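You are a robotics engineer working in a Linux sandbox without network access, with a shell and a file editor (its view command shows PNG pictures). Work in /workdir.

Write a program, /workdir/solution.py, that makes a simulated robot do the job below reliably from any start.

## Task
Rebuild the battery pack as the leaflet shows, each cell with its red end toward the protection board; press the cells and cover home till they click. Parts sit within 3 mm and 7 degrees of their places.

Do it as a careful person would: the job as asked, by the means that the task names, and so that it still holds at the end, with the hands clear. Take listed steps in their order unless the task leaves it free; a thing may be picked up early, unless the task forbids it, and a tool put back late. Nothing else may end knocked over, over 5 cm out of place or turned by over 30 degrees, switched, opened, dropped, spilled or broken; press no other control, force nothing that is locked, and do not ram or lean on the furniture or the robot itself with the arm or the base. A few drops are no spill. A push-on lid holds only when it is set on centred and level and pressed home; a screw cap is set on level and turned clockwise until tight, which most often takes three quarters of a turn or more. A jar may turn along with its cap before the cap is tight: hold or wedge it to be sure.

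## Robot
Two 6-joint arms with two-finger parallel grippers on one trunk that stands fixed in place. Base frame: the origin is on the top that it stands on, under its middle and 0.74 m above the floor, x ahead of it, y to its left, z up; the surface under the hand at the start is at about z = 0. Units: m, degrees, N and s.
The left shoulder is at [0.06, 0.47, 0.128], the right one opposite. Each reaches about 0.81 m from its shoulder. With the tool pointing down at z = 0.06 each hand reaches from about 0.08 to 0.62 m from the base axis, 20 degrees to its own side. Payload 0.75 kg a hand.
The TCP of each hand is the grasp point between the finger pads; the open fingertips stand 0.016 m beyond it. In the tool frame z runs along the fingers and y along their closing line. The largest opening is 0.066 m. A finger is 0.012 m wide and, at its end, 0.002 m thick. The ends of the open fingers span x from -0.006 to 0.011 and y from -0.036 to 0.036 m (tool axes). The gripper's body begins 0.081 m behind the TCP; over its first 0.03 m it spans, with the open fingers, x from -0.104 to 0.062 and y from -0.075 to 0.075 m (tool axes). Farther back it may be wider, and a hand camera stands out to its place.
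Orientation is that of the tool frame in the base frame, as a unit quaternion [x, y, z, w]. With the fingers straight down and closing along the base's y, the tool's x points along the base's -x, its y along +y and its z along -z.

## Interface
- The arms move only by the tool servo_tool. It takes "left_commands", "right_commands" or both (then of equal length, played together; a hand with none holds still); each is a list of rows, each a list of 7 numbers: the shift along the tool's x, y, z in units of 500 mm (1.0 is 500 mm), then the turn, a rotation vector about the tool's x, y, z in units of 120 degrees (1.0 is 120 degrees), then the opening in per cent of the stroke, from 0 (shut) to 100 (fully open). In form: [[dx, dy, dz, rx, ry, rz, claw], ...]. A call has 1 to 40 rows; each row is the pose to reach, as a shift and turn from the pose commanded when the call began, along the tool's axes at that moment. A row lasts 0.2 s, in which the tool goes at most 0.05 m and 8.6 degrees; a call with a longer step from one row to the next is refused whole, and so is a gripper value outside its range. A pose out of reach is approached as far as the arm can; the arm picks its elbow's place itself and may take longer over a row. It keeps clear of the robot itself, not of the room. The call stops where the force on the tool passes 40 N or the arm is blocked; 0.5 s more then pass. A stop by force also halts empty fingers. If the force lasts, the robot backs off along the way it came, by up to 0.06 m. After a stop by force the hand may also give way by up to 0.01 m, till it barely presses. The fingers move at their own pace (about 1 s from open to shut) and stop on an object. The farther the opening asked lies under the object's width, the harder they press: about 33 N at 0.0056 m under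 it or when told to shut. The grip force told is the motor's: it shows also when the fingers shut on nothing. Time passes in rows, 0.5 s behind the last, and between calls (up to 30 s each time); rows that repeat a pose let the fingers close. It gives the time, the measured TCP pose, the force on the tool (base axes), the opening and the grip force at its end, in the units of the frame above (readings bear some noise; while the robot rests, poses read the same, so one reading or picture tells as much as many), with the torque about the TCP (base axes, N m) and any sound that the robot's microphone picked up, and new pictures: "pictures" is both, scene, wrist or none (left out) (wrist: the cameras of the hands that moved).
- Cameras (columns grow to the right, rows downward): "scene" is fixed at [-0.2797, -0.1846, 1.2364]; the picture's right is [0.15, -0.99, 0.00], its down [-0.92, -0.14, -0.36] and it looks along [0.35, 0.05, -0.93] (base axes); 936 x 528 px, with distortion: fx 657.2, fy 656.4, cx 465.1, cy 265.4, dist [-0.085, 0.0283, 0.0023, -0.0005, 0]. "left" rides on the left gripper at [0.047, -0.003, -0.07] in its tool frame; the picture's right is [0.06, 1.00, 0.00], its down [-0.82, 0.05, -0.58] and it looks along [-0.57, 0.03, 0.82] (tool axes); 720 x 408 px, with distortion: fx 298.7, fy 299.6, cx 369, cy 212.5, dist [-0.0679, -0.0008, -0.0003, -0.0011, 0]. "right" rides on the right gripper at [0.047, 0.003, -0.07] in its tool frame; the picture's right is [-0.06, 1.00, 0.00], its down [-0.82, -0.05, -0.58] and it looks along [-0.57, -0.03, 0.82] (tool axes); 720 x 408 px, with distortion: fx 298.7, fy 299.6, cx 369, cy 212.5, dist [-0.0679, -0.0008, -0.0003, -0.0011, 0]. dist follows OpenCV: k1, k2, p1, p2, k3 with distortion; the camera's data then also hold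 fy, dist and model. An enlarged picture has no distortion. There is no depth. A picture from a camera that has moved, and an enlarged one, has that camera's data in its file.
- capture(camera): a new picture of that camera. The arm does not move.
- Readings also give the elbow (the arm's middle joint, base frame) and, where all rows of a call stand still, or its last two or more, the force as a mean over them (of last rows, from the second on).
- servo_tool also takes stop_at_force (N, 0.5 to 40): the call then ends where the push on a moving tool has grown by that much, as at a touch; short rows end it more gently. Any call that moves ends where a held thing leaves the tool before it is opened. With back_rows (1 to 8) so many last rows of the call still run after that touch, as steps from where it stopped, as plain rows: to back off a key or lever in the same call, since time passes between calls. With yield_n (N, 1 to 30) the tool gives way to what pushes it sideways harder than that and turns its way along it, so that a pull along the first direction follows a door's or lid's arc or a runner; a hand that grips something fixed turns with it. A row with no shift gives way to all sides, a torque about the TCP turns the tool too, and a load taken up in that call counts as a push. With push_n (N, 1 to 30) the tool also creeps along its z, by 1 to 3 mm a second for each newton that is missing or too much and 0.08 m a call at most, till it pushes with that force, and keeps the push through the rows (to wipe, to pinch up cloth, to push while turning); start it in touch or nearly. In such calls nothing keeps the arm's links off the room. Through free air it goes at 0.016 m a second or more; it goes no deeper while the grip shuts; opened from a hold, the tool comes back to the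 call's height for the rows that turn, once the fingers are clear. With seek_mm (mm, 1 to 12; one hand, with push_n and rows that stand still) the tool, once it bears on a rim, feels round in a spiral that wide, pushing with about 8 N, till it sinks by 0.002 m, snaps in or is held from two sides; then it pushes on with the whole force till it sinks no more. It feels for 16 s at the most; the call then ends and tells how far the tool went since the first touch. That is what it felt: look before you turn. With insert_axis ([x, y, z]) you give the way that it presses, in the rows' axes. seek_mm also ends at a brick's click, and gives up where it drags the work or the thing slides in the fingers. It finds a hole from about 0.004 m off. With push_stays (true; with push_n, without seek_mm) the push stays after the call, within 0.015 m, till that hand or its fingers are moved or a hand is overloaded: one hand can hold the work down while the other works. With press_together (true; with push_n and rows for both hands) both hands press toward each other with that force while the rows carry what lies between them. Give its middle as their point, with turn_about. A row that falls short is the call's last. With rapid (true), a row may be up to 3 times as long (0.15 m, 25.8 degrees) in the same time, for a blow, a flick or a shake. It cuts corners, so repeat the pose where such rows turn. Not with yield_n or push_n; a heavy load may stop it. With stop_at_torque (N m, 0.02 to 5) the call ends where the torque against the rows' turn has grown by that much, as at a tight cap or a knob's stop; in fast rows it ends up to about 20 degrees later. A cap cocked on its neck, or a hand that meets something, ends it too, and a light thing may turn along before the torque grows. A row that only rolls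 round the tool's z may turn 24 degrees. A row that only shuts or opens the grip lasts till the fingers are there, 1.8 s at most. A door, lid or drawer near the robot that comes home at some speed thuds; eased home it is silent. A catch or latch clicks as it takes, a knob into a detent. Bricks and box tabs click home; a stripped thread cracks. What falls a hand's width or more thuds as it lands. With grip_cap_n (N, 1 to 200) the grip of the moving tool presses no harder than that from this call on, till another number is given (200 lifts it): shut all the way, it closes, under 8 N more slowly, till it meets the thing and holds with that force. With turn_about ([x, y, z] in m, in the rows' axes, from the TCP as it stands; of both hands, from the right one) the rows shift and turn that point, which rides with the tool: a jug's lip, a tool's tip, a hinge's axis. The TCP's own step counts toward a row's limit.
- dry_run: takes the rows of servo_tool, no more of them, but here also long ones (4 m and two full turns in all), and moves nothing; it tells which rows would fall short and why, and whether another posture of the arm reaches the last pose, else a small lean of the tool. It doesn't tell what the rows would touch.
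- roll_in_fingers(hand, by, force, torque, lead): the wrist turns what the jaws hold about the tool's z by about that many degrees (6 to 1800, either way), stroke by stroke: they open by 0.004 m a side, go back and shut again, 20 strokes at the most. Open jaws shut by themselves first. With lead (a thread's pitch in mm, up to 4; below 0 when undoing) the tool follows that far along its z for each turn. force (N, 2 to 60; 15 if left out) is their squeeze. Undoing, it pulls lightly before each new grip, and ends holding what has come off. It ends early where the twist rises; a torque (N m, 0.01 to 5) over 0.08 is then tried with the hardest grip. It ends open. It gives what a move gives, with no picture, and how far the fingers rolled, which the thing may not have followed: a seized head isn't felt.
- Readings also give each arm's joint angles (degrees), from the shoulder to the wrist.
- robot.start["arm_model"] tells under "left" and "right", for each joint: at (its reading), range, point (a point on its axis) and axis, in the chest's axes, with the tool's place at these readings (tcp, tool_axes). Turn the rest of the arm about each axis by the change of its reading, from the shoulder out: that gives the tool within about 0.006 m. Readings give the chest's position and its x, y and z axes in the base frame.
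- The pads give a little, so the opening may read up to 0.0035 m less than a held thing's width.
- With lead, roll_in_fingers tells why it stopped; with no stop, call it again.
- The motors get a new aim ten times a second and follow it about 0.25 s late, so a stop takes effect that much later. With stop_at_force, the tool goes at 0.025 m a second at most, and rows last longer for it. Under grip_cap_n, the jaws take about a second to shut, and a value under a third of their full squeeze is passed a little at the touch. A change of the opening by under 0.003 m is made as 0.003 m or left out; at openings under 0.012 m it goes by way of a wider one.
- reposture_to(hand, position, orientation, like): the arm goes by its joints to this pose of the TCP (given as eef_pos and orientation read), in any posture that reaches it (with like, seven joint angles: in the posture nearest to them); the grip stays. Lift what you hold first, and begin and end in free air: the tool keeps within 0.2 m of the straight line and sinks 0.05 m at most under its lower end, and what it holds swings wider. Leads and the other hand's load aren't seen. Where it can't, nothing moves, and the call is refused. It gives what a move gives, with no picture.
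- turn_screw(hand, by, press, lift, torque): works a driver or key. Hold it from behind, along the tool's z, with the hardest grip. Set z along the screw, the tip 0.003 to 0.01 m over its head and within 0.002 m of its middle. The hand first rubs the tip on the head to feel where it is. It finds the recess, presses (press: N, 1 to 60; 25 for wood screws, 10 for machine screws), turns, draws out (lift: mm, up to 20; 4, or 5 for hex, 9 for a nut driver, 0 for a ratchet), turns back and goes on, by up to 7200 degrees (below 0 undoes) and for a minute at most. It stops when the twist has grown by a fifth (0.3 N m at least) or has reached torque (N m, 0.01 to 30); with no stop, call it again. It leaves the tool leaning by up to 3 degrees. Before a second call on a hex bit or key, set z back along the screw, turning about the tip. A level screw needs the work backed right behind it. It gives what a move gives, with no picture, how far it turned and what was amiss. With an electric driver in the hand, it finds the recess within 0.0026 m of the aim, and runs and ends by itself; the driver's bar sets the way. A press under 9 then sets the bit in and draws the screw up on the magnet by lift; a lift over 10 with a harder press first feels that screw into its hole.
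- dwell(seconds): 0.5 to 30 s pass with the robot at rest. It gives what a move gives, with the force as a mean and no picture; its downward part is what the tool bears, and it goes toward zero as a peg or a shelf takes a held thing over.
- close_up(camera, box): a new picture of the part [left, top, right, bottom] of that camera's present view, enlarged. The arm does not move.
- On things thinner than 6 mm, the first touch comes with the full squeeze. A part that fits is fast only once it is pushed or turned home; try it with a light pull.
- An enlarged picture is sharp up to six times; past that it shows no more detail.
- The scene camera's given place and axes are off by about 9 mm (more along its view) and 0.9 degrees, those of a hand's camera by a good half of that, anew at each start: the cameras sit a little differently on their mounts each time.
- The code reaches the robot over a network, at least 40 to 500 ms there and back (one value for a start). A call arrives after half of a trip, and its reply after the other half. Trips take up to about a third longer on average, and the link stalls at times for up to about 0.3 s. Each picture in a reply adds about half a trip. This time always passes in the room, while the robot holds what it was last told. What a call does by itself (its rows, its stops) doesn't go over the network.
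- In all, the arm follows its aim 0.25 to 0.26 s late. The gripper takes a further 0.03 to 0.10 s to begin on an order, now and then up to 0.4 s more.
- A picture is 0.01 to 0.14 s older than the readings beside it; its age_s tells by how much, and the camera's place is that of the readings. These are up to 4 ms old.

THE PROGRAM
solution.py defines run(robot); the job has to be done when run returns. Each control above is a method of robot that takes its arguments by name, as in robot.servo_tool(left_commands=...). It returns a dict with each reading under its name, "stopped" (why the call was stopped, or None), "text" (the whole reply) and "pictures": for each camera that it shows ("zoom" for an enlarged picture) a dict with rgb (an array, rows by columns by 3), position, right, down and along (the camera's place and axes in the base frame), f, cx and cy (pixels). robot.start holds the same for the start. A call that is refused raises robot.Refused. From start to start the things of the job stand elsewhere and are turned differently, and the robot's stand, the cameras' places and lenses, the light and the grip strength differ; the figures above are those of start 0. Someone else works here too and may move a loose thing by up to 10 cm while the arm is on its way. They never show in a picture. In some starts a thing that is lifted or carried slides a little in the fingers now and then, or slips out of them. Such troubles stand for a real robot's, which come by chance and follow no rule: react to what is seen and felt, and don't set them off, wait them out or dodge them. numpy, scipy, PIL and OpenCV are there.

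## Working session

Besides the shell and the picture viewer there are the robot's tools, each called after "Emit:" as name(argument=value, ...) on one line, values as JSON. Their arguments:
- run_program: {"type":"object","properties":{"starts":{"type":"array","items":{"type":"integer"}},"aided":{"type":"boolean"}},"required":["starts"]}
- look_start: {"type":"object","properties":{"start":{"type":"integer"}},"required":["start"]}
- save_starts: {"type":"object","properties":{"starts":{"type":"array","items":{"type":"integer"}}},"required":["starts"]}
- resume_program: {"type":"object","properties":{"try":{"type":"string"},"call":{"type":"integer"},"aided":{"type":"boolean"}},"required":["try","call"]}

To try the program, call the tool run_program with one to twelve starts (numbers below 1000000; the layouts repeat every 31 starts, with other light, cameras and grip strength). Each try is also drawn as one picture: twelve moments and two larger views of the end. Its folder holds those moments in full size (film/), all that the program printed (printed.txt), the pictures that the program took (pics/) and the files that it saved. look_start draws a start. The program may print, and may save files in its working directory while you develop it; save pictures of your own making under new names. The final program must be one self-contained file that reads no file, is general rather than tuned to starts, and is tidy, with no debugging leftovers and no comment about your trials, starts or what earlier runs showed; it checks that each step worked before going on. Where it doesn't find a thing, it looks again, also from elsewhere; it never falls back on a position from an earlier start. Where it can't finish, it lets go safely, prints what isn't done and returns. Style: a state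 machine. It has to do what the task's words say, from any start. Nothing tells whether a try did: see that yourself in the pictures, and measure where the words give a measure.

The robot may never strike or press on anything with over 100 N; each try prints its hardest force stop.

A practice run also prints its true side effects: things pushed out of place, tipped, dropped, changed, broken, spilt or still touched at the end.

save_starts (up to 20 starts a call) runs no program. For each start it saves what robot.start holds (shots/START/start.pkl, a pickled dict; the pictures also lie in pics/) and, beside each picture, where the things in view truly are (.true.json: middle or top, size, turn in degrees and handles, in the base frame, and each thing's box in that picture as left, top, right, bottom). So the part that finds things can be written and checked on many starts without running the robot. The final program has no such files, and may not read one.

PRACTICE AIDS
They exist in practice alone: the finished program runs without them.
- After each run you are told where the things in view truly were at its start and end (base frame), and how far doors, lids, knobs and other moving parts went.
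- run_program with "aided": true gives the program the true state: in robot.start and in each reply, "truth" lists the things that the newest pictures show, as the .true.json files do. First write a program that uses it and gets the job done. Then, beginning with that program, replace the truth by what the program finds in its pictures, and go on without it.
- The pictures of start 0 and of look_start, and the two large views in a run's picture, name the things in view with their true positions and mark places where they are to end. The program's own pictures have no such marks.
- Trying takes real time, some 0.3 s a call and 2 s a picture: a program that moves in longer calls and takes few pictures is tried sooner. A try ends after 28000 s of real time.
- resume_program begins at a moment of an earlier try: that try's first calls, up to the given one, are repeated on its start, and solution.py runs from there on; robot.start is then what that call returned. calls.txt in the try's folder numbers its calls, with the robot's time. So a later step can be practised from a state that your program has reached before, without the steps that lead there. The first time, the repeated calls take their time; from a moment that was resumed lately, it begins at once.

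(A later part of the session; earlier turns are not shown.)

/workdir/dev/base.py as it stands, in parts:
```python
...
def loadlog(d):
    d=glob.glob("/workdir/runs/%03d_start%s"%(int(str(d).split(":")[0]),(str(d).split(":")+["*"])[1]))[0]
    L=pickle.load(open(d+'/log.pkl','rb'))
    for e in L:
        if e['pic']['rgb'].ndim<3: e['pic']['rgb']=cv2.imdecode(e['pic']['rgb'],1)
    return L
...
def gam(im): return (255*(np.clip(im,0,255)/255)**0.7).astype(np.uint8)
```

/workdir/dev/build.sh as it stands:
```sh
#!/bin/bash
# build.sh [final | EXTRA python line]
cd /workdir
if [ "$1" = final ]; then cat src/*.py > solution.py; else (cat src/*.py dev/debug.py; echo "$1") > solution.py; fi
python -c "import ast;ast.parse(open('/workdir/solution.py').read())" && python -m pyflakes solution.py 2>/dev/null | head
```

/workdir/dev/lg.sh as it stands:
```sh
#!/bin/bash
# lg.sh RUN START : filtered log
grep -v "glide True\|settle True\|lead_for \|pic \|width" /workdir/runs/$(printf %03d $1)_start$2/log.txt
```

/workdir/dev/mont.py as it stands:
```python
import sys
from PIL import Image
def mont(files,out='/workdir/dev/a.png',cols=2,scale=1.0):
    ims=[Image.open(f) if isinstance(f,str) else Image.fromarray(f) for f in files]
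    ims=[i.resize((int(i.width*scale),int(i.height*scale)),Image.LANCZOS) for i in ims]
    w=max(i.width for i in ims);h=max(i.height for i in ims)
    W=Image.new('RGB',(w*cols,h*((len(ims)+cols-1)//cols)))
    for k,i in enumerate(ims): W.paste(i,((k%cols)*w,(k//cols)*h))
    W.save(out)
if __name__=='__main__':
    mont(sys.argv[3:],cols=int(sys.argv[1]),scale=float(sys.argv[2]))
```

Emit:
run_program(starts=[700045,310000,310002,310005,310024,310026,310028])

```text
start 700045: the program ran to its end; ended at 587 s after 364 calls; force stops 0; side effects: none; picture: runs/025_start700045/film.png
truly, at the start (base frame, m): green protection board middle [0.199, -0.337, 0.01], turned 104.0 degrees; green cell middle [0.241, 0.038, 0.014], turned 25.0 degrees; green cell middle [0.225, -0.036, 0.014], turned -54.0 degrees; green cell middle [0.129, -0.151, 0.009], turned -121.0 degrees; green cell middle [0.261, -0.274, 0.017], turned -148.0 degrees; green cell middle [0.311, 0.129, 0.009], turned 180.0 degrees; green cell middle [0.437, 0.069, 0.014], turned -64.0 degrees; battery cover middle [0.421, -0.12, 0.014], turned -90.0 degrees; yellow cloth middle [0.446, 0.297, 0.023], its own corners [[0.467, 0.185, 0.005], [0.477, 0.299, 0.005], [0.367, 0.372, 0.005], [0.501, 0.264, 0.005]], 21% lying open; grey tray middle [0.438, 0.275, 0.02], turned -90.0 degrees; battery shell middle [0.333, -0.1, 0.019], turned -90.0 degrees; beige kit board middle [0.333, -0.1, 0.006], turned -90.0 degrees; battery leaflet middle [0.578, -0.1, 0.133], turned -90.0 degrees
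truly, at the end (base frame, m): green protection board middle [0.334, -0.203, 0.028], turned 90.0 degrees; green cell middle [0.318, -0.018, 0.026], turned -90.0 degrees; green cell middle [0.348, -0.018, 0.026], turned -90.0 degrees; battery cover middle [0.333, -0.1, 0.029], turned -90.0 degrees; yellow cloth middle [0.446, 0.297, 0.023], its own corners [[0.467, 0.185, 0.005], [0.477, 0.299, 0.005], [0.367, 0.372, 0.005], [0.501, 0.264, 0.005]], 21% lying open; grey tray middle [0.438, 0.275, 0.02], turned -90.0 degrees
The pack is assembled.
be su ca ca se ch ch ch pr ch pr ch pr ch pr ch pr ch pr ch in ta pr ch fi  40 pics 364 calls

start 310000: the program ran to its end; ended at 565 s after 334 calls; force stops 0; side effects: none; picture: runs/025_start310000/film.png
truly, at the start (base frame, m): green protection board middle [0.252, -0.32, 0.01], turned -17.0 degrees; green cell middle [0.073, 0.076, 0.009], turned 100.0 degrees; green cell middle [0.151, 0.0, 0.015], turned 90.0 degrees; green cell middle [0.118, -0.096, 0.014], turned -117.0 degrees; green cell middle [0.026, -0.185, 0.009], turned 71.0 degrees; green cell middle [0.233, 0.13, 0.015], turned 90.0 degrees; green cell middle [0.308, 0.13, 0.015], turned -90.0 degrees; battery cover middle [0.321, -0.07, 0.014], turned -90.0 degrees; battery shell middle [0.233, -0.05, 0.019], turned -90.0 degrees; beige kit board middle [0.233, -0.05, 0.006], turned -90.0 degrees; battery leaflet middle [0.482, -0.05, 0.133], turned -93.0 degrees; grey tray middle [0.338, 0.325, 0.02], turned -90.0 degrees; yellow cloth middle [0.346, 0.347, 0.023], its own corners [[0.367, 0.235, 0.005], [0.377, 0.349, 0.005], [0.267, 0.422, 0.005], [0.401, 0.314, 0.005]], 21% lying open
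truly, at the end (base frame, m): green protection board middle [0.234, -0.153, 0.028], turned -90.0 degrees; green cell middle [0.248, -0.106, 0.026], turned -90.0 degrees; green cell middle [0.248, -0.037, 0.026], turned -90.0 degrees; green cell middle [0.248, 0.032, 0.026], turned -91.0 degrees; battery cover middle [0.233, -0.05, 0.029], turned -90.0 degrees; yellow cloth middle [0.346, 0.347, 0.023], its own corners [[0.367, 0.235, 0.005], [0.377, 0.349, 0.005], [0.267, 0.422, 0.005], [0.401, 0.314, 0.005]], 21% lying open; grey tray middle [0.338, 0.325, 0.02], turned -90.0 degrees
The pack is assembled.
be su ca ca se ch ch ch pr ch pr ch pr ch pr ch pr ch re su se ch pr ch in ta pr ch fi  36 pics 334 calls

start 310002: the program ran to its end; ended at 513 s after 318 calls; force stops 0; side effects: none; picture: runs/025_start310002/film.png
truly, at the start (base frame, m): green protection board middle [0.296, -0.235, 0.01], turned 77.0 degrees; green cell middle [0.17, 0.124, 0.014], turned -123.0 degrees; green cell middle [0.181, -0.034, 0.014], turned 136.0 degrees; green cell middle [0.187, -0.092, 0.014], turned -4.0 degrees; green cell middle [0.201, -0.15, 0.015], turned 90.0 degrees; green cell middle [0.283, 0.18, 0.015], turned 90.0 degrees; green cell middle [0.358, 0.18, 0.015], turned -90.0 degrees; battery cover middle [0.383, -0.081, 0.014], turned -92.0 degrees; battery shell middle [0.283, 0.0, 0.019], turned -90.0 degrees; battery leaflet middle [0.528, 0.0, 0.133], turned -90.0 degrees; beige kit board middle [0.283, 0.0, 0.006], turned -90.0 degrees; grey tray middle [0.388, 0.375, 0.02], turned -90.0 degrees; yellow cloth middle [0.396, 0.396, 0.023], its own corners [[0.417, 0.285, 0.005], [0.427, 0.399, 0.005], [0.317, 0.472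, 0.005], [0.451, 0.364, 0.005]], 21% lying open
truly, at the end (base frame, m): green protection board middle [0.283, -0.104, 0.028], turned 90.0 degrees; green cell middle [0.268, 0.013, 0.026], turned -90.0 degrees; green cell middle [0.268, 0.082, 0.026], turned -90.0 degrees; green cell middle [0.298, 0.013, 0.026], turned -90.0 degrees; battery cover middle [0.283, 0.0, 0.029], turned -90.0 degrees; yellow cloth middle [0.396, 0.396, 0.023], its own corners [[0.417, 0.285, 0.005], [0.427, 0.399, 0.005], [0.317, 0.472, 0.005], [0.451, 0.364, 0.005]], 21% lying open; grey tray middle [0.388, 0.375, 0.02], turned -90.0 degrees
The pack is assembled.
be su ca ca se ch ch ch pr ch pr ch pr ch pr ch pr ch pr ch in ta pr ch fi  33 pics 318 calls

start 310005: the program ran to its end; ended at 623 s after 373 calls; force stops 0; side effects: none; picture: runs/025_start310005/film.png
truly, at the start (base frame, m): green protection board middle [0.235, -0.303, 0.01], turned 136.0 degrees; green cell middle [0.151, 0.1, 0.015], turned -90.0 degrees; green cell middle [0.151, 0.0, 0.015], turned 90.0 degrees; green cell middle [0.117, -0.086, 0.014], turned -80.0 degrees; green cell middle [0.135, -0.186, 0.014], turned -25.0 degrees; green cell middle [0.233, 0.13, 0.015], turned 90.0 degrees; green cell middle [0.326, 0.132, 0.014], turned -141.0 degrees; battery cover middle [0.321, -0.07, 0.014], turned -90.0 degrees; battery leaflet middle [0.479, -0.055, 0.133], turned -87.0 degrees; battery shell middle [0.233, -0.05, 0.019], turned -90.0 degrees; beige kit board middle [0.233, -0.05, 0.006], turned -90.0 degrees; grey tray middle [0.338, 0.325, 0.02], turned -90.0 degrees; yellow cloth middle [0.346, 0.346, 0.023], its own corners [[0.367, 0.235, 0.005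], [0.377, 0.349, 0.005], [0.267, 0.422, 0.005], [0.401, 0.314, 0.005]], 21% lying open
truly, at the end (base frame, m): green protection board middle [0.234, -0.154, 0.028], turned 90.0 degrees; green cell middle [0.248, 0.032, 0.026], turned -90.0 degrees; green cell middle [0.248, -0.037, 0.026], turned -90.0 degrees; battery cover middle [0.233, -0.05, 0.029], turned -90.0 degrees; yellow cloth middle [0.346, 0.346, 0.023], its own corners [[0.367, 0.235, 0.005], [0.377, 0.349, 0.005], [0.267, 0.422, 0.005], [0.401, 0.314, 0.005]], 21% lying open; grey tray middle [0.338, 0.325, 0.02], turned -90.0 degrees
The pack is assembled.
be su ca ca se ch ba ch ch pr ch pr ch pr ch pr ch pr ch re su se ch pr ch in ta pr ch fi  39 pics 373 calls

start 310024: the program ran to its end; ended at 591 s after 366 calls; force stops 0; side effects: none; picture: runs/025_start310024/film.png
truly, at the start (base frame, m): green protection board middle [0.346, -0.164, 0.015], turned -62.0 degrees; green cell middle [0.251, 0.2, 0.015], turned -90.0 degrees; green cell middle [0.231, 0.097, 0.014], turned -17.0 degrees; green cell middle [0.123, 0.02, 0.009], turned -90.0 degrees; green cell middle [0.316, -0.227, 0.009], turned -145.0 degrees; green cell middle [0.333, 0.23, 0.015], turned 90.0 degrees; green cell middle [0.408, 0.23, 0.015], turned -90.0 degrees; battery cover middle [0.421, 0.03, 0.014], turned -90.0 degrees; battery shell middle [0.333, 0.05, 0.019], turned -90.0 degrees; beige kit board middle [0.333, 0.05, 0.006], turned -90.0 degrees; battery leaflet middle [0.576, 0.055, 0.133], turned -88.0 degrees; grey tray middle [0.438, 0.425, 0.02], turned -90.0 degrees; yellow cloth middle [0.446, 0.447, 0.023], its own corners [[0.467, 0.335, 0.005], [0.477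, 0.449, 0.005], [0.367, 0.522, 0.005], [0.501, 0.414, 0.005]], 21% lying open
truly, at the end (base frame, m): green protection board middle [0.333, -0.054, 0.028], turned -90.0 degrees; green cell middle [0.348, 0.132, 0.026], turned -90.0 degrees; green cell middle [0.318, 0.132, 0.026], turned -90.0 degrees; green cell middle [0.348, -0.006, 0.026], turned -89.0 degrees; green cell middle [0.318, 0.063, 0.026], turned -90.0 degrees; green cell middle [0.348, 0.063, 0.026], turned -90.0 degrees; battery cover middle [0.333, 0.05, 0.029], turned -90.0 degrees; yellow cloth middle [0.446, 0.447, 0.023], its own corners [[0.467, 0.335, 0.005], [0.477, 0.449, 0.005], [0.367, 0.522, 0.005], [0.501, 0.414, 0.005]], 21% lying open; grey tray middle [0.438, 0.425, 0.02], turned -90.0 degrees
The pack is assembled.
be su ca ca se ch ch ch pr ch pr ch pr ch pr ch pr ch pr ch in ta ba pr ch fi  35 pics 366 calls

start 310026: the program ran to its end; ended at 607 s after 366 calls; force stops 0; side effects: none; picture: runs/025_start310026/film.png
truly, at the start (base frame, m): green protection board middle [0.202, -0.189, 0.01], turned 102.0 degrees; green cell middle [0.183, 0.138, 0.014], turned -5.0 degrees; green cell middle [0.19, 0.092, 0.014], turned -156.0 degrees; green cell middle [0.201, 0.0, 0.015], turned -90.0 degrees; green cell middle [0.204, -0.132, 0.016], turned -48.0 degrees; green cell middle [0.262, 0.237, 0.014], turned -21.0 degrees; green cell middle [0.358, 0.23, 0.015], turned -90.0 degrees; battery cover middle [0.371, 0.03, 0.014], turned -90.0 degrees; battery shell middle [0.283, 0.05, 0.019], turned -90.0 degrees; beige kit board middle [0.283, 0.05, 0.006], turned -90.0 degrees; battery leaflet middle [0.525, 0.057, 0.133], turned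 -92.0 degrees; grey tray middle [0.388, 0.425, 0.02], turned -90.0 degrees; yellow cloth middle [0.396, 0.447, 0.023], its own corners [[0.417, 0.335, 0.005], [0.427, 0.449, 0.005], [0.317, 0.522, 0.005], [0.451, 0.414, 0.005]], 21% lying open
truly, at the end (base frame, m): green protection board middle [0.283, -0.054, 0.028], turned 90.0 degrees; green cell middle [0.298, 0.063, 0.026], turned -90.0 degrees; green cell middle [0.298, 0.132, 0.026], turned -90.0 degrees; green cell middle [0.298, -0.006, 0.026], turned -90.0 degrees; green cell middle [0.268, -0.006, 0.026], turned -90.0 degrees; green cell middle [0.268, 0.063, 0.026], turned -90.0 degrees; green cell middle [0.268, 0.132, 0.026], turned -90.0 degrees; battery cover middle [0.283, 0.05, 0.029], turned -90.0 degrees; yellow cloth middle [0.396, 0.447, 0.023], its own corners [[0.417, 0.335, 0.005], [0.427, 0.449, 0.005], [0.317, 0.522, 0.005], [0.451, 0.414, 0.005]], 21% lying open; grey tray middle [0.388, 0.425, 0.02], turned -90.0 degrees
The pack is assembled.
be su ca ca se ch ch ch pr ch pr ch pr ch pr ch pr ch pr ch in ta pr ch fi  47 pics 366 calls

start 310028: the program ran to its end; ended at 532 s after 338 calls; force stops 0; side effects: none; picture: runs/025_start310028/film.png
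truly, at the start (base frame, m): green protection board middle [0.3, -0.258, 0.01], turned -150.0 degrees; green cell middle [0.201, 0.15, 0.015], turned -90.0 degrees; green cell middle [0.076, 0.03, 0.009], turned -76.0 degrees; green cell middle [0.084, -0.068, 0.009], turned 90.0 degrees; green cell middle [0.172, -0.15, 0.014], turned 157.0 degrees; green cell middle [0.283, 0.18, 0.015], turned 90.0 degrees; green cell middle [0.396, 0.181, 0.014], turned 76.0 degrees; battery cover middle [0.371, -0.02, 0.014], turned -90.0 degrees; battery shell middle [0.283, 0.0, 0.019], turned -90.0 degrees; beige kit board middle [0.283, 0.0, 0.006], turned -90.0 degrees; battery leaflet middle [0.531, -0.063, 0.133], turned -89.0 degrees; grey tray middle [0.388, 0.375, 0.02], turned -90.0 degrees; yellow cloth middle [0.396, 0.396, 0.023], its own corners [[0.417, 0.285, 0.005], [0.427, 0.399, 0.005], [0.317, 0.472, 0.005], [0.451, 0.364, 0.005]], 21% lying open
truly, at the end (base frame, m): green protection board middle [0.283, -0.103, 0.028], turned -90.0 degrees; green cell middle [0.298, 0.013, 0.026], turned -90.0 degrees; green cell middle [0.298, 0.082, 0.026], turned -89.0 degrees; green cell middle [0.268, 0.013, 0.026], turned -90.0 degrees; battery cover middle [0.283, 0.0, 0.029], turned -90.0 degrees; yellow cloth middle [0.396, 0.396, 0.023], its own corners [[0.417, 0.285, 0.005], [0.427, 0.399, 0.005], [0.317, 0.472, 0.005], [0.451, 0.364, 0.005]], 21% lying open; grey tray middle [0.388, 0.375, 0.02], turned -90.0 degrees
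The pack is assembled.
be su ca ca se ch lo ch ch ch pr ch pr ch pr ch pr ch pr ch pr ch in ta pr ch fi  35 pics 338 calls
```

View /workdir/runs/025_start310005/film.png

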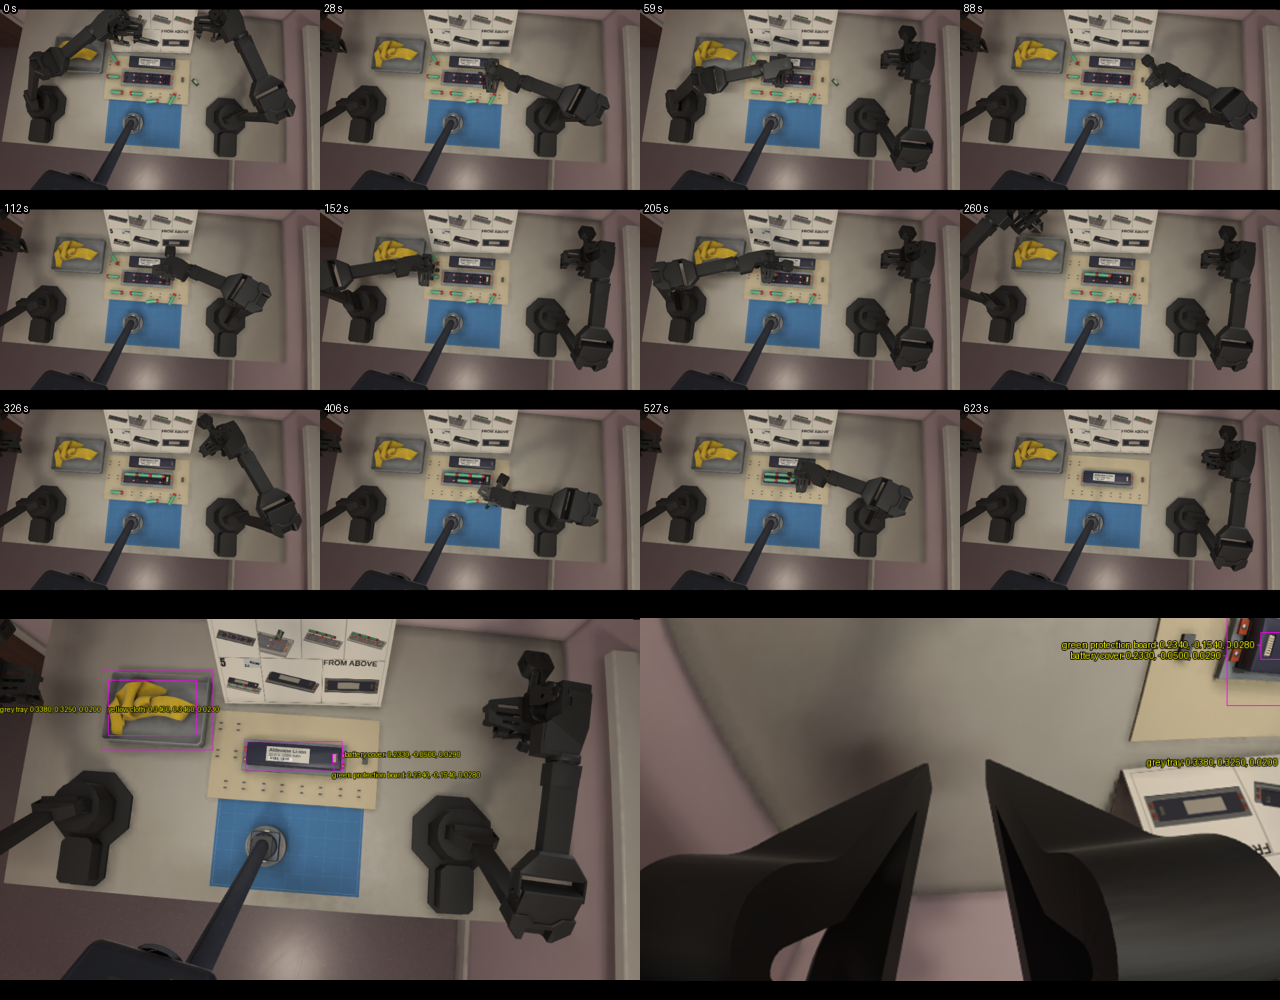

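```bash
cd /workdir/dev; cat > t44.py <<'E'
from base import *
ims=[]
for d in ('25:310000','25:310002','25:310005','25:310024','25:310026','25:310028'):
    L=loadlog(d)
    e=[e for e in L if e['name']=='approach' and e['part'][0]=='protection board'][-1]
    ims.append(gam(e['pic']['rgb']))
mont(ims)
E
python t44.py; ./lg.sh 25 310005 | sed -n '/> search/,$p' | cut -c1-220 | head -60
```

```text
> search call 41
   loose ce(-50.0 -82.0 14.1|y-179.9 p-0.0 r0.0) ce(36.1 -116.2 14.1|y9.6 p-0.0 r0.0) ce(-180.8 0.3 14.1|y-179.8 p-0.0 r0.0) ce(-150.2 -82.0 14.1|y-0.1 p-0.1 r-0.0) ce(-182.4 93.6 14.1|y-50.5 p-0.1 r-0.0) ce(136.0 -98.4 
> choose call 41
   plan protection board right 0.02 (253.5 2.2 -0.0|y136.0 p0.0 r-0.0) (253.5 2.2 9.0|t0) try 1 twist 0
> approach call 41
   refine_part (252.7 2.3 0.0|y136.0 p-0.5 r0.8) 1.00/347(e0.99/124)
   plan right 0.12 (252.7 2.4 9.0|t1)
> grasp call 46
      grip True 0 7.80 (253.1 2.2 8.6|t1)
> carry call 50
   refine_held (2.7 -0.1 24.6|y179.8 p-2.0 r0.1) 0.98/139(e1.00/65)
   fit_shell [-0.2  0.4  0.  -0.5  0.2  0.1] 0.89/544(e0.86/211)
> lay call 53
      settle False [-0.1  0.6 -0.8] 0.37
> back_off call 61
> carry call 62
   refine_held (2.5 -0.1 24.2|y179.8 p-3.2 r0.3) 1.00/134(e1.00/63)
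   fit_shell [-0.3  0.8 -0.3 -0.2  0.3  0.1] 0.92/641(e0.84/275)
> lay call 65
      grip True 16.00 16.00 (103.5 0.6 26.9|t4)
> check call 74
   fit_shell [ 0.4  0.3 -0.5  0.   0.1 -0. ] 0.87/764(e0.90/337)
   find_seated True protection board (104.1 0.5 17.9|y-90.1 p0.2 r0.1) 0.86/513(e0.95/164)
> choose call 77
   plan cell 3 of the far row left 0.69 (-180.8 0.3 14.1|y-179.8 p-0.0 r0.0) (-180.8 0.3 7.1|t0) try 1 twist 0
> approach call 77
   refine_part (-181.0 0.5 14.1|y-179.9 p0.4 r-0.0) 0.90/248(e0.70/77)
   plan left 0.73 (-181.0 0.5 7.1|t0)
> grasp call 82
      grip True 0 17.00 (-180.4 0.4 7.5|t0)
> carry call 87
   refine_held (1.9 0.0 9.4|y-179.7 p1.4 r0.0) 0.89/190(e0.86/84)
   fit_shell [ 0.9  0.1  0.6  0.1 -0.   0.1] 0.93/284(e0.87/100)
> lay call 91
      settle False [ 0.4  0.8 -0.4] 0.38
      grip True 25.00 25.20 (-79.9 15.4 24.0|t2)
> press call 104
   ! call 109 left None ['heard: snap'] [ 1.3 -4.  12.3]
> choose call 112
   plan cell 2 of the far row left 0.69 (-182.4 93.6 14.1|y-50.5 p-0.1 r-0.0) (-182.4 93.6 7.1|t0) try 1 twist 0
> approach call 112
   refine_part (-181.9 94.1 14.1|y-50.6 p-1.5 r-0.0) 0.96/254(e0.97/78)
   plan left 0.83 (-182.0 94.3 7.1|t2)
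> grasp call 116
      grip True 0 17.00 (-181.7 93.5 6.4|t1)
> carry call 120
   refine_held (2.4 0.2 7.7|y0.2 p-1.6 r0.0) 0.96/201(e0.92/88)
   fit_shell [-0.4 -0.2 -0.4  0.5 -0.  -0.1] 0.89/338(e0.67/42)
> lay call 123
      settle False [ 0.3 -0.9 -1.1] 0.14
      grip True 25.00 25.20 (-12.7 14.7 23.7|t1)
> press call 130
   ! call 138 left None ['heard: snap'] [ 0.6 -1.7 13. ]
> choose call 141
   plan cell 1 of the far row right 1.05 (-50.0 -82.0 14.1|y-179.9 p-0.0 r0.0) (-50.9 -82.6 8.2|t10) try 1 twist 0
> approach call 141
   refine_part (-50.0 -82.0 14.9|y-179.9 p-0.1 r0.0) 0.90/250(e0.97/75)
   plan right 0.90 (-50.9 -82.8 8.0|t10)
> grasp call 147
      settle False [-1.2 -0.5  0.5] 0.31
```

View /workdir/dev/a.png

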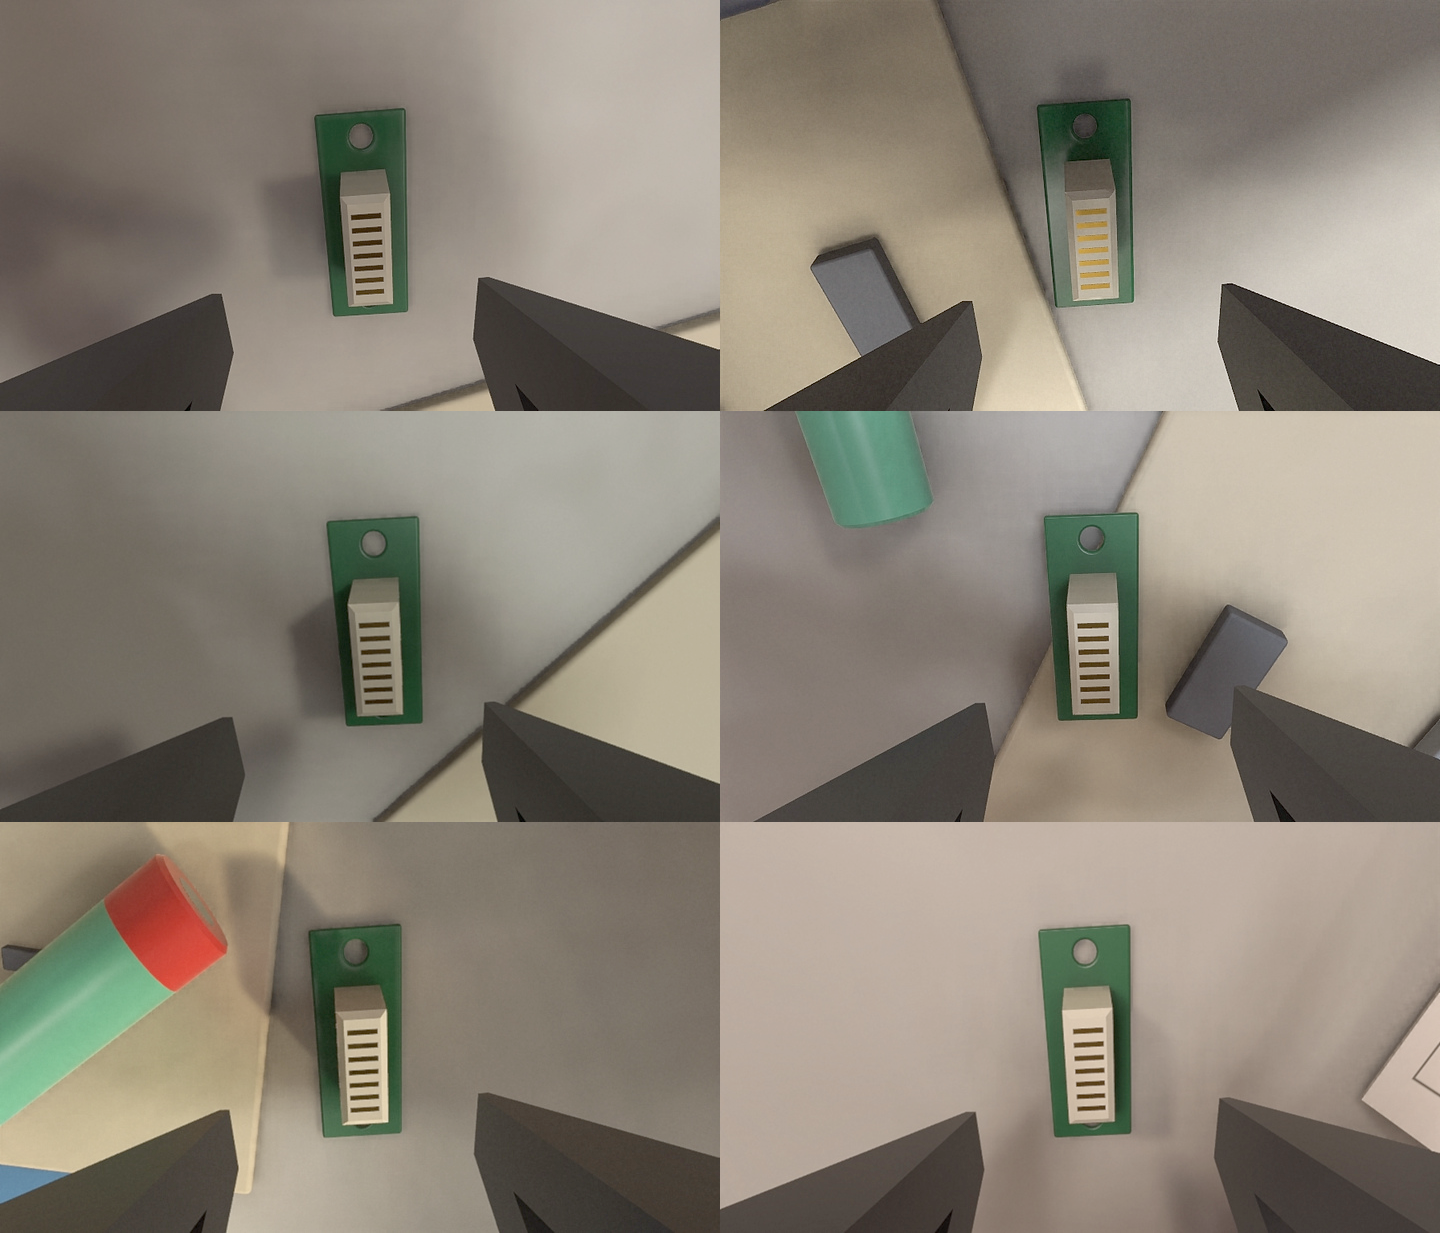

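```bash
cd /workdir/dev; ./build.sh "
for _k in (CELLS, PCBS): _k.costs = np.where(_k.twists != 0, _k.costs - 1.5 * np.abs(_k.twists) - 5.01, _k.costs)
"; tail -3 ../solution.py
```

```text
for _k in (CELLS, PCBS): _k.costs = np.where(_k.twists != 0, _k.costs - 1.5 * np.abs(_k.twists) - 5.01, _k.costs)
```

Emit:
run_program(starts=[310008,310012])

```text
start 310008: the program ran to its end; ended at 577 s after 338 calls; force stops 0; side effects: none; picture: runs/026_start310008/film.png
truly, at the start (base frame, m): green protection board middle [0.213, -0.281, 0.013], turned 31.0 degrees; green cell middle [0.151, 0.1, 0.015], turned -90.0 degrees; green cell middle [0.117, 0.021, 0.014], turned -48.0 degrees; green cell middle [0.149, -0.161, 0.014], turned 21.0 degrees; green cell middle [0.115, -0.223, 0.014], turned 136.0 degrees; green cell middle [0.233, 0.13, 0.015], turned 90.0 degrees; green cell middle [0.316, 0.132, 0.014], turned -147.0 degrees; battery cover middle [0.321, -0.07, 0.014], turned -90.0 degrees; battery shell middle [0.233, -0.05, 0.019], turned -90.0 degrees; beige kit board middle [0.233, -0.05, 0.006], turned -90.0 degrees; battery leaflet middle [0.48, -0.063, 0.133], turned -92.0 degrees; grey tray middle [0.338, 0.325, 0.02], turned -90.0 degrees; yellow cloth middle [0.346, 0.347, 0.023], its own corners [[0.367, 0.235, 0.005], [0.377, 0.349, 0.005], [0.267, 0.422, 0.005], [0.401, 0.314, 0.005]], 21% lying open
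truly, at the end (base frame, m): green protection board middle [0.233, -0.154, 0.028], turned -90.0 degrees; green cell middle [0.248, 0.032, 0.026], turned -90.0 degrees; green cell middle [0.248, -0.037, 0.026], turned -90.0 degrees; green cell middle [0.218, -0.037, 0.026], turned -90.0 degrees; green cell middle [0.218, 0.032, 0.026], turned -90.0 degrees; battery cover middle [0.233, -0.05, 0.029], turned -90.0 degrees; yellow cloth middle [0.346, 0.347, 0.023], its own corners [[0.367, 0.235, 0.005], [0.377, 0.349, 0.005], [0.267, 0.422, 0.005], [0.401, 0.314, 0.005]], 21% lying open; grey tray middle [0.338, 0.325, 0.02], turned -90.0 degrees
The pack is assembled.
be su ca ca se ch ba ba ch ch pr ch pr ch pr ch pr ch pr ch pr ch in ta pr ch fi  35 pics 338 calls

start 310012: the program ran to its end; ended at 818 s after 450 calls; force stops 0; side effects: none; picture: runs/026_start310012/film.png
truly, at the start (base frame, m): green protection board middle [0.28, -0.251, 0.01], turned 119.0 degrees; green cell middle [0.17, 0.144, 0.014], turned -85.0 degrees; green cell middle [0.201, 0.05, 0.015], turned 90.0 degrees; green cell middle [0.086, -0.006, 0.009], turned -102.0 degrees; green cell middle [0.201, -0.15, 0.015], turned 90.0 degrees; green cell middle [0.283, 0.18, 0.015], turned 90.0 degrees; green cell middle [0.361, 0.171, 0.014], turned 15.0 degrees; battery cover middle [0.371, -0.02, 0.014], turned -90.0 degrees; battery shell middle [0.283, 0.0, 0.019], turned -90.0 degrees; beige kit board middle [0.283, 0.0, 0.006], turned -90.0 degrees; battery leaflet middle [0.526, 0.002, 0.133], turned -91.0 degrees; grey tray middle [0.388, 0.375, 0.02], turned -90.0 degrees; yellow cloth middle [0.396, 0.397, 0.023], its own corners [[0.417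, 0.285, 0.005], [0.427, 0.399, 0.005], [0.317, 0.472, 0.005], [0.451, 0.364, 0.005]], 21% lying open
truly, at the end (base frame, m): green protection board middle [0.282, -0.103, 0.028], turned 93.0 degrees; green cell middle [0.258, 0.082, 0.026], turned -88.0 degrees; green cell middle [0.292, 0.015, 0.026], turned -88.0 degrees; battery cover middle [0.277, 0.001, 0.029], turned -87.0 degrees; yellow cloth middle [0.396, 0.397, 0.023], its own corners [[0.417, 0.285, 0.005], [0.427, 0.399, 0.005], [0.317, 0.472, 0.005], [0.451, 0.364, 0.005]], 21% lying open; grey tray middle [0.388, 0.375, 0.02], turned -90.0 degrees
The pack is assembled.
be su ca ca se ch ch ch pr ch ch ch ch ch ch ch ch pr ch pr ch ch pr ch pr ch pr ch pr ch in ta pr ch fi  48 pics 450 calls
```

```bash
cd /workdir; sed -n '/> search/,$p' runs/026_start310012/log.txt | grep -v "pic \|lead_for\|loose\|settle True" | cut -c1-200 | sed -n 1,190p
```

```text
> search call 41
> choose call 41
   plan protection board right -27.49 (252.2 -2.2 -0.0|y-61.0 p-0.0 r-0.0) (252.2 -2.2 11.0|t0) try 1 twist -45
> approach call 41
   refine_part (250.9 -2.0 0.2|y-60.9 p-0.2 r0.1) 0.91/284(e0.86/108)
   plan right -27.38 (250.9 -2.1 11.2|t0)
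> grasp call 47
      glide True (251.3 -3.3 30.9|t0) [ 0.4 -1.1 -0.3] [-0.8  1.   1.4]
      glide True (250.4 -1.3 13.4|t0) [-0.5  0.8  2.2] [-0.1  0.3  2.7]
      settle False [-0.7  0.8  2.1] 0.53
      grip True 0 8.00 (250.8 -0.8 13.6|t1)
      glide True (252.3 -2.8 56.3|t0) [ 1.5 -2.  -2.3] [ 0.4  1.  -3.7]
   width 8.00 held (1.8 0.0 29.5|y180.0 p-0.2 r-0.7)
> carry call 54
   refine_held (3.6 0.2 27.8|y-179.8 p-0.5 r-0.5) 0.89/151(e0.77/73)
   fit_shell [-0.3  0.4 -0.  -0.   0.3  0.2] 0.67/601(e0.84/268)
   fit_shell [-0.3  0.4 -0.  -0.   0.3  0.2] 0.68/480(e0.86/212)
   fit_shell [-0.3  0.4 -0.  -0.   0.3  0.2] 0.68/480(e0.86/212)
> lay call 57
      glide True (101.2 0.5 42.2|t1) [-2.7  0.9  1.4] [0.8 0.5 2. ]
      settle False [-0.7 -0.3 -0.6] 0.23
      glide True (104.5 -1.7 36.1|t1) [ 0.7 -1.3 -1.7] [0.5 2.2 1.2]
      glide True (103.6 0.0 30.8|t1) [-0.2  0.4  4.1] [0.1 0.9 6.7]
      grip True 16.00 16.00 (104.1 -0.2 29.1|t1)
      glide True (104.6 -0.1 55.5|t1) [ 0.4  0.1 -3.6] [-0.1  1.1 -3.2]
> check call 64
   fit_shell [ 0.   0.3 -0.4 -0.1  0.1 -0.1] 0.90/763(e0.87/338)
   find_seated True protection board (103.9 0.6 17.8|y-89.7 p0.0 r-0.1) 0.88/516(e0.96/168)
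> choose call 69
   plan cell 1 of the far row left -7.84 (-144.0 -113.0 14.1|y5.2 p-0.0 r0.0) (-142.4 -112.7 10.4|t24) try 1 twist -40
> approach call 69
   refine_part (-142.4 -114.0 14.4|y5.0 p1.0 r-0.0) 0.97/220(e0.98/66)
   plan left -7.49 (-140.8 -113.7 10.8|t25)
> grasp call 73
      glide True (-148.6 -116.7 28.9|t25) [ 0.5 -1.6 -0. ] [-0.1 -0.9  2.9]
      glide True (-143.1 -113.7 10.7|t24) [-2.4  0.  -0.1] [-1.4  7.4  5.8]
      grip True 0 17.00 (-139.7 -118.6 9.4|t24)
      glide True (-140.9 -114.8 57.1|t25) [-1.3  3.9  2.8] [-0.3  0.3 -4. ]
   width 17.00 held (1.5 -0.0 12.1|y-3.2 p16.5 r0.0)
> carry call 80
   refine_held (0.9 0.1 9.2|y0.5 p17.1 r1.0) 0.93/160(e0.98/63)
   fit_shell [-0.6  0.5 -0.9 -0.4  0.2  0.1] 0.78/474(e0.89/208)
> lay call 83
      glide True (59.0 16.4 42.9|t7) [3.  0.7 3.4] [ 4.7 -9.6  1.3]
      glide True (56.0 15.6 29.3|t7) [ 0.1 -0.  -0.8] [-1.3  1.   3.6]
      glide True (60.7 16.0 26.5|t17) [0.3 0.4 6.4] [ 2.4 -3.8  5.2]
      grip True 25.00 25.00 (61.0 16.5 24.8|t18)
      glide True (58.3 15.7 43.5|t16) [ -2.7  -0.8 -11.4] [-0.4 -0.7 -3.3]
> press call 89
      glide True (57.9 16.2 42.1|t9) [2.4 0.5 5.5] [-4.1  4.7  3.4]
      glide True (55.6 15.6 53.6|t8) [-2.3 -0.5 -8.4] [-1.4  1.  -3.2]
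> check call 98
   fit_shell [-0.7  1.  -0.3  0.1 -0.3  0.1] 0.79/764(e0.78/301)
   find_seated False cell 1 of the far row (55.5 15.4 30.1|y0.3 p-1.1 r-0.0) 0.59/284(e0.24/82)
   refine_part (56.3 15.3 33.2|y0.8 p-11.8 r0.1) 0.95/193(e0.86/56)
> choose call 101
   plan cell 1 of the far row left -7.50 (56.3 15.3 33.2|y0.8 p-11.8 r0.0) (57.7 15.7 26.4|t13) try 2 twist 40
> approach call 101
   refine_part (56.2 16.9 32.7|y0.5 p-11.8 r-0.0) 0.95/244(e0.90/92)
   plan left -7.55 (57.6 16.7 25.8|t12)
> grasp call 105
      glide True (54.2 15.6 45.3|t12) [ 0.8 -1.7 -0.1] [-6.1  9.5 -0.7]
      glide True (59.8 17.1 27.6|t13) [2.2 0.4 1.8] [ 0.7 -0.6  2. ]
      grip True 0 38.90 (56.3 17.3 25.1|t12)
      grip True 25.00 38.60 (56.4 17.4 25.1|t12)
      glide True (55.9 16.1 51.2|t12) [-0.5 -1.3 -3.9] [ 0.5 -1.3 -3.7]
   width 24.80 held None
> choose call 113
   plan cell 1 of the far row right -7.57 (56.2 16.9 32.7|y0.5 p-11.8 r0.0) (57.6 16.7 25.8|t12) try 3 twist 40
> approach call 113
   refine_part (52.3 9.6 33.9|y12.5 p-13.1 r2.4) 0.93/258(e0.85/110)
   refine_part (52.0 9.4 33.9|y12.6 p-12.9 r0.0) 0.95/223(e0.89/72)
   plan right -9.22 (53.6 8.6 27.1|t15)
> grasp call 123
      glide True (49.6 11.0 44.2|t15) [ 0.5  0.2 -2.3] [ 4.2 10.6 -0.7]
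      glide True (54.5 9.2 28.8|t15) [0.9 0.6 1.7] [ 4.2  8.5 -2. ]
      settle False [ 2.  -1.1 -0.3] 0.32
      grip True 0 25.00 (57.5 12.0 27.4|t15)
      grip True 25.00 26.20 (57.7 11.8 27.6|t15)
   ! call 131 right stopped in row 4 (right hand): the held thing left the tool; the commanded pose is now the measured one ['stopped in row 4 (right hand): the held thing left the tool; the commanded
      glide False (55.9 7.3 49.2|t15) [-1.8 -4.5 -8.4] [ 0.8  2.6 -0.4]
   width 25.00 held None
> choose call 131
   plan cell 1 of the far row left -10.36 (52.0 9.4 33.9|y12.6 p-12.9 r0.0) (53.6 8.6 27.1|t15) try 4 twist -40
> approach call 131
   refine_part (53.9 13.4 34.2|y-3.3 p-1.2 r-2.8) 0.96/239(e0.96/69)
   refine_part (54.7 14.0 34.6|y-4.0 p-0.9 r-0.0) 0.97/237(e0.99/79)
   plan left -6.40 (57.5 15.6 28.4|t28)
> grasp call 140
      glide True (47.4 10.2 45.4|t27) [-2.  -0.9 -0.8] [-3.5  6.4  0.9]
      glide True (57.8 17.3 29.7|t28) [0.3 1.7 1.3] [-3.3  7.   0.7]
      grip True 0 25.80 (58.2 14.8 27.9|t28)
      grip True 25.00 26.50 (58.2 14.8 27.9|t28)
   ! call 148 left stopped in row 5 (left hand): the held thing left the tool; the commanded pose is now the measured one ['stopped in row 5 (left hand): the held thing left the tool; the commanded po
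      glide False (57.9 15.5 55.3|t27) [-0.3  0.7 -2.6] [-0.1 -2.6  0.9]
   width 23.90 held None
> choose call 148
   plan cell 1 of the far row left -5.82 (54.7 14.0 34.6|y-4.0 p-0.9 r-0.0) (57.5 14.3 28.2|t23) try 5 twist 40
> approach call 148
   refine_part (54.3 13.7 33.2|y9.3 p0.8 r0.1) 0.94/235(e0.98/83)
   plan right -3.85 (51.4 14.4 26.9|t25)
> choose call 151
   plan cell 1 of the far row right -7.85 (54.3 13.7 33.2|y9.3 p0.8 r0.0) (51.4 14.4 26.9|t25) try 6 twist -40
> approach call 151
   refine_part (52.3 13.1 33.2|y10.1 p-0.9 r0.0) 0.88/247(e0.80/92)
   plan right -6.69 (49.2 13.7 26.9|t27)
> grasp call 157
      glide True (56.5 11.7 46.4|t27) [-1.5 -0.4  1.5] [0.6 1.2 3.2]
      glide True (50.4 13.8 25.2|t27) [ 1.1  0.1 -1.8] [-3.5 -5.   1.6]
      grip True 0 25.80 (48.0 13.5 26.9|t26)
      grip True 25.00 26.00 (47.9 13.6 26.8|t26)
   ! call 164 right stopped in row 5 (right hand): the held thing left the tool; the commanded pose is now the measured one ['stopped in row 5 (right hand): the held thing left the tool; the commanded
      glide False (48.4 13.7 56.5|t26) [ 0.5  0.2 -0.3] [1.4 1.5 0.5]
   width 24.10 held None
> choose call 164
   plan cell 1 of the far row right -6.46 (52.3 13.1 33.2|y10.1 p-0.9 r0.0) (49.4 12.4 26.9|t25) try 7 twist -40
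> approach call 164
   refine_part (54.0 11.0 34.9|y-3.2 p-0.9 r-0.2) 0.98/253(e0.99/94)
   refine_part (54.3 10.8 34.8|y-3.2 p-1.0 r0.0) 0.94/265(e0.95/96)
   plan right -5.87 (51.2 8.6 28.9|t33)
> grasp call 170
      glide True (60.0 16.3 47.7|t33) [0.1 1.4 2. ] [0.3 0.7 2.6]
      glide True (51.6 7.4 27.0|t33) [ 0.4 -1.2 -1.9] [-0.3 -1.   1.9]
      settle False [-1.9  0.3 -0.7] 0.38
      grip True 0 27.50 (49.0 9.0 28.3|t33)
      grip True 25.00 27.50 (48.9 9.0 28.3|t33)
   ! call 178 right stopped in row 5 (right hand): the held thing left the tool; the commanded pose is now the measured one ['stopped in row 5 (right hand): the held thing left the tool; the commanded
      glide False (49.9 8.3 56.4|t33) [ 1.  -0.6 -1.9] [0.3 0.  0.6]
   width 23.50 held None
> choose call 178
   plan cell 1 of the far row right -5.34 (54.3 10.8 34.8|y-3.2 p-1.0 r-0.0) (51.3 10.5 28.4|t25) try 8 twist 40
> approach call 178
   refine_part (54.7 11.3 34.9|y9.0 p-0.4 r0.2) 0.97/237(e0.98/86)
   refine_part (53.1 11.5 33.6|y9.1 p-1.3 r-0.0) 0.94/247(e0.90/88)
   plan right -4.66 (50.2 10.8 27.2|t25)
> grasp call 184
      glide True (57.6 13.0 47.4|t26) [-0.9  0.2  2.1] [ 0.7 -1.4  2.3]
      glide True (51.3 12.3 27.2|t25) [ 1.1  1.5 -0.1] [-1.9 -3.3  1.4]
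      grip True 0 16.80 (53.5 18.5 26.3|t25)
      glide True (50.7 6.8 68.3|t25) [ -2.8 -11.7  -3. ] [ 0.6  0.5 -3.4]
   width 16.80 held (0.5 0.0 11.9|y-3.0 p-16.9 r0.0)
> carry call 190
   refine_held (-4.2 0.1 11.6|y-0.3 p-30.6 r-0.7) 0.43/188(e0.46/109) 0.64/192(e0.72/119) 0.26/141(e0.32/73) 0.81/183(e0.94/121)
   fit_shell [-0.8 -0.8  0.6 -0.2  0.2 -0.2] 0.27/490(e0.35/194)
   fit_shell [-1.7 -2.9  0.1 -0.5 -0.3  2.9] 0.86/372(e0.79/146)
   RECENTRED (-1.6 -6.4 -0.2|y2.9 p0.3 r-0.5)
> lay call 193
      glide True (61.5 15.4 39.8|t20) [-2.   0.1 -0.5] [ 4.   5.6 -1.8]
      glide True (62.4 15.2 32.4|t21) [-1.1 -0.1  1.6] [-0.2  1.4  2.7]
      glide True (59.8 15.3 23.9|t30) [0.9 0.2 4.5] [2.1 0.8 3.3]
      grip True 25.00 24.80 (59.5 15.8 24.2|t30)
      glide True (59.7 13.5 47.2|t30) [ 0.2 -2.3 -7. ] [-0.2  0.6 -3.2]
> press call 200
      glide True (53.3 15.5 38.7|t0) [-2.4  0.1  1.2] [-0.5  0.9  4.5]
   ! call 205 right None ['heard: snap'] [0.2 1.5 7. ]
      glide True (56.3 14.6 53.6|t1) [ 1.5 -0.4 -0.3] [ 0.   0.9 -3.5]
> choose call 208
   plan cell 2 of the far row left -7.64 (-170.1 77.7 14.0|y105.0 p-0.0 r0.0) (-171.8 79.3 9.7|t28) try 1 twist 40
> approach call 208
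   refine_part (-164.5 91.5 14.1|y101.4 p0.6 r-0.0) 0.94/271(e0.97/112)
   plan left -6.37 (-166.2 93.3 9.7|t29)
> grasp call 213
      glide True (-158.1 85.0 28.3|t29) [ 1.5 -1.2  1.1] [-0.5 -1.1  1.7]
      glide True (-164.3 92.7 10.2|t29) [ 1.9 -0.6  0.5] [ 0.7 -2.7  3.4]
      settle False [ 1.9 -0.6  0.4] 0.35
      grip True 0 17.00 (-168.6 95.1 9.2|t29)
      glide True (-171.8 93.9 53.0|t29) [-3.1 -1.2 -1.3] [ 0.3 -0.2 -3.7]
   width 17.00 held (4.7 -0.0 9.9|y-178.9 p28.0 r0.0)
> carry call 221
   refine_held (-0.6 0.2 10.2|y179.6 p32.0 r-0.6) 0.97/173(e0.98/120)
   fit_shell [ 1.1  0.8  0.2  0.1  0.2 -0.2] 0.90/583(e0.75/145)
> lay call 225
      glide True (-14.8 15.4 40.9|t22) [ 0.6 -0.2  0.4] [ 5.3 -7.4 -3.1]
      glide True (-15.5 16.5 31.9|t22) [-0.   0.9  0.9] [-0.5  0.2  1.6]
      settle False [ 1.4 -1.2  0.7] 0.47
      glide True (-10.9 16.0 23.2|t32) [-0.1  0.4  2.8] [ 1.1 -2.9 -0.3]
      grip True 25.00 25.00 (-10.3 16.3 23.6|t32)
      glide True (-12.5 15.8 50.6|t32) [-2.2 -0.5 -3. ] [ 0.1 -0.1 -3.6]
> press call 234
      glide True (-10.7 15.3 40.0|t0) [ 1.  -0.4  2.3] [ 0.7 -1.   2.3]
   ! call 240 left None ['heard: snap'] [-3.1  5.  12. ]
   ! call 242 left stopped in row 3 (left hand): the held thing left the tool; the commanded pose is now the measured one ['stopped in row 3 (left hand): the held thing left the tool; the commanded po
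      glide True (-12.9 15.2 49.7|t1) [-1.5 -0.6 -4.4] [-0.5  0.5 -3.1]
> choose call 243
   plan cell 3 of the far row left -7.63 (-50.6 -81.9 14.1|y-179.7 p-0.0 r0.0) (-48.6 -83.1 9.7|t28) try 1 twist -40
> approach call 243
   refine_part (-50.6 -73.5 15.4|y177.2 p0.1 r-0.0) 0.83/280(e0.97/117)
   plan left -6.97 (-49.0 -73.8 11.7|t24)
> grasp call 246
      glide True (-58.4 -72.6 28.5|t24) [-1.3 -0.4 -1.5] [1.6 0.1 1.6]
```

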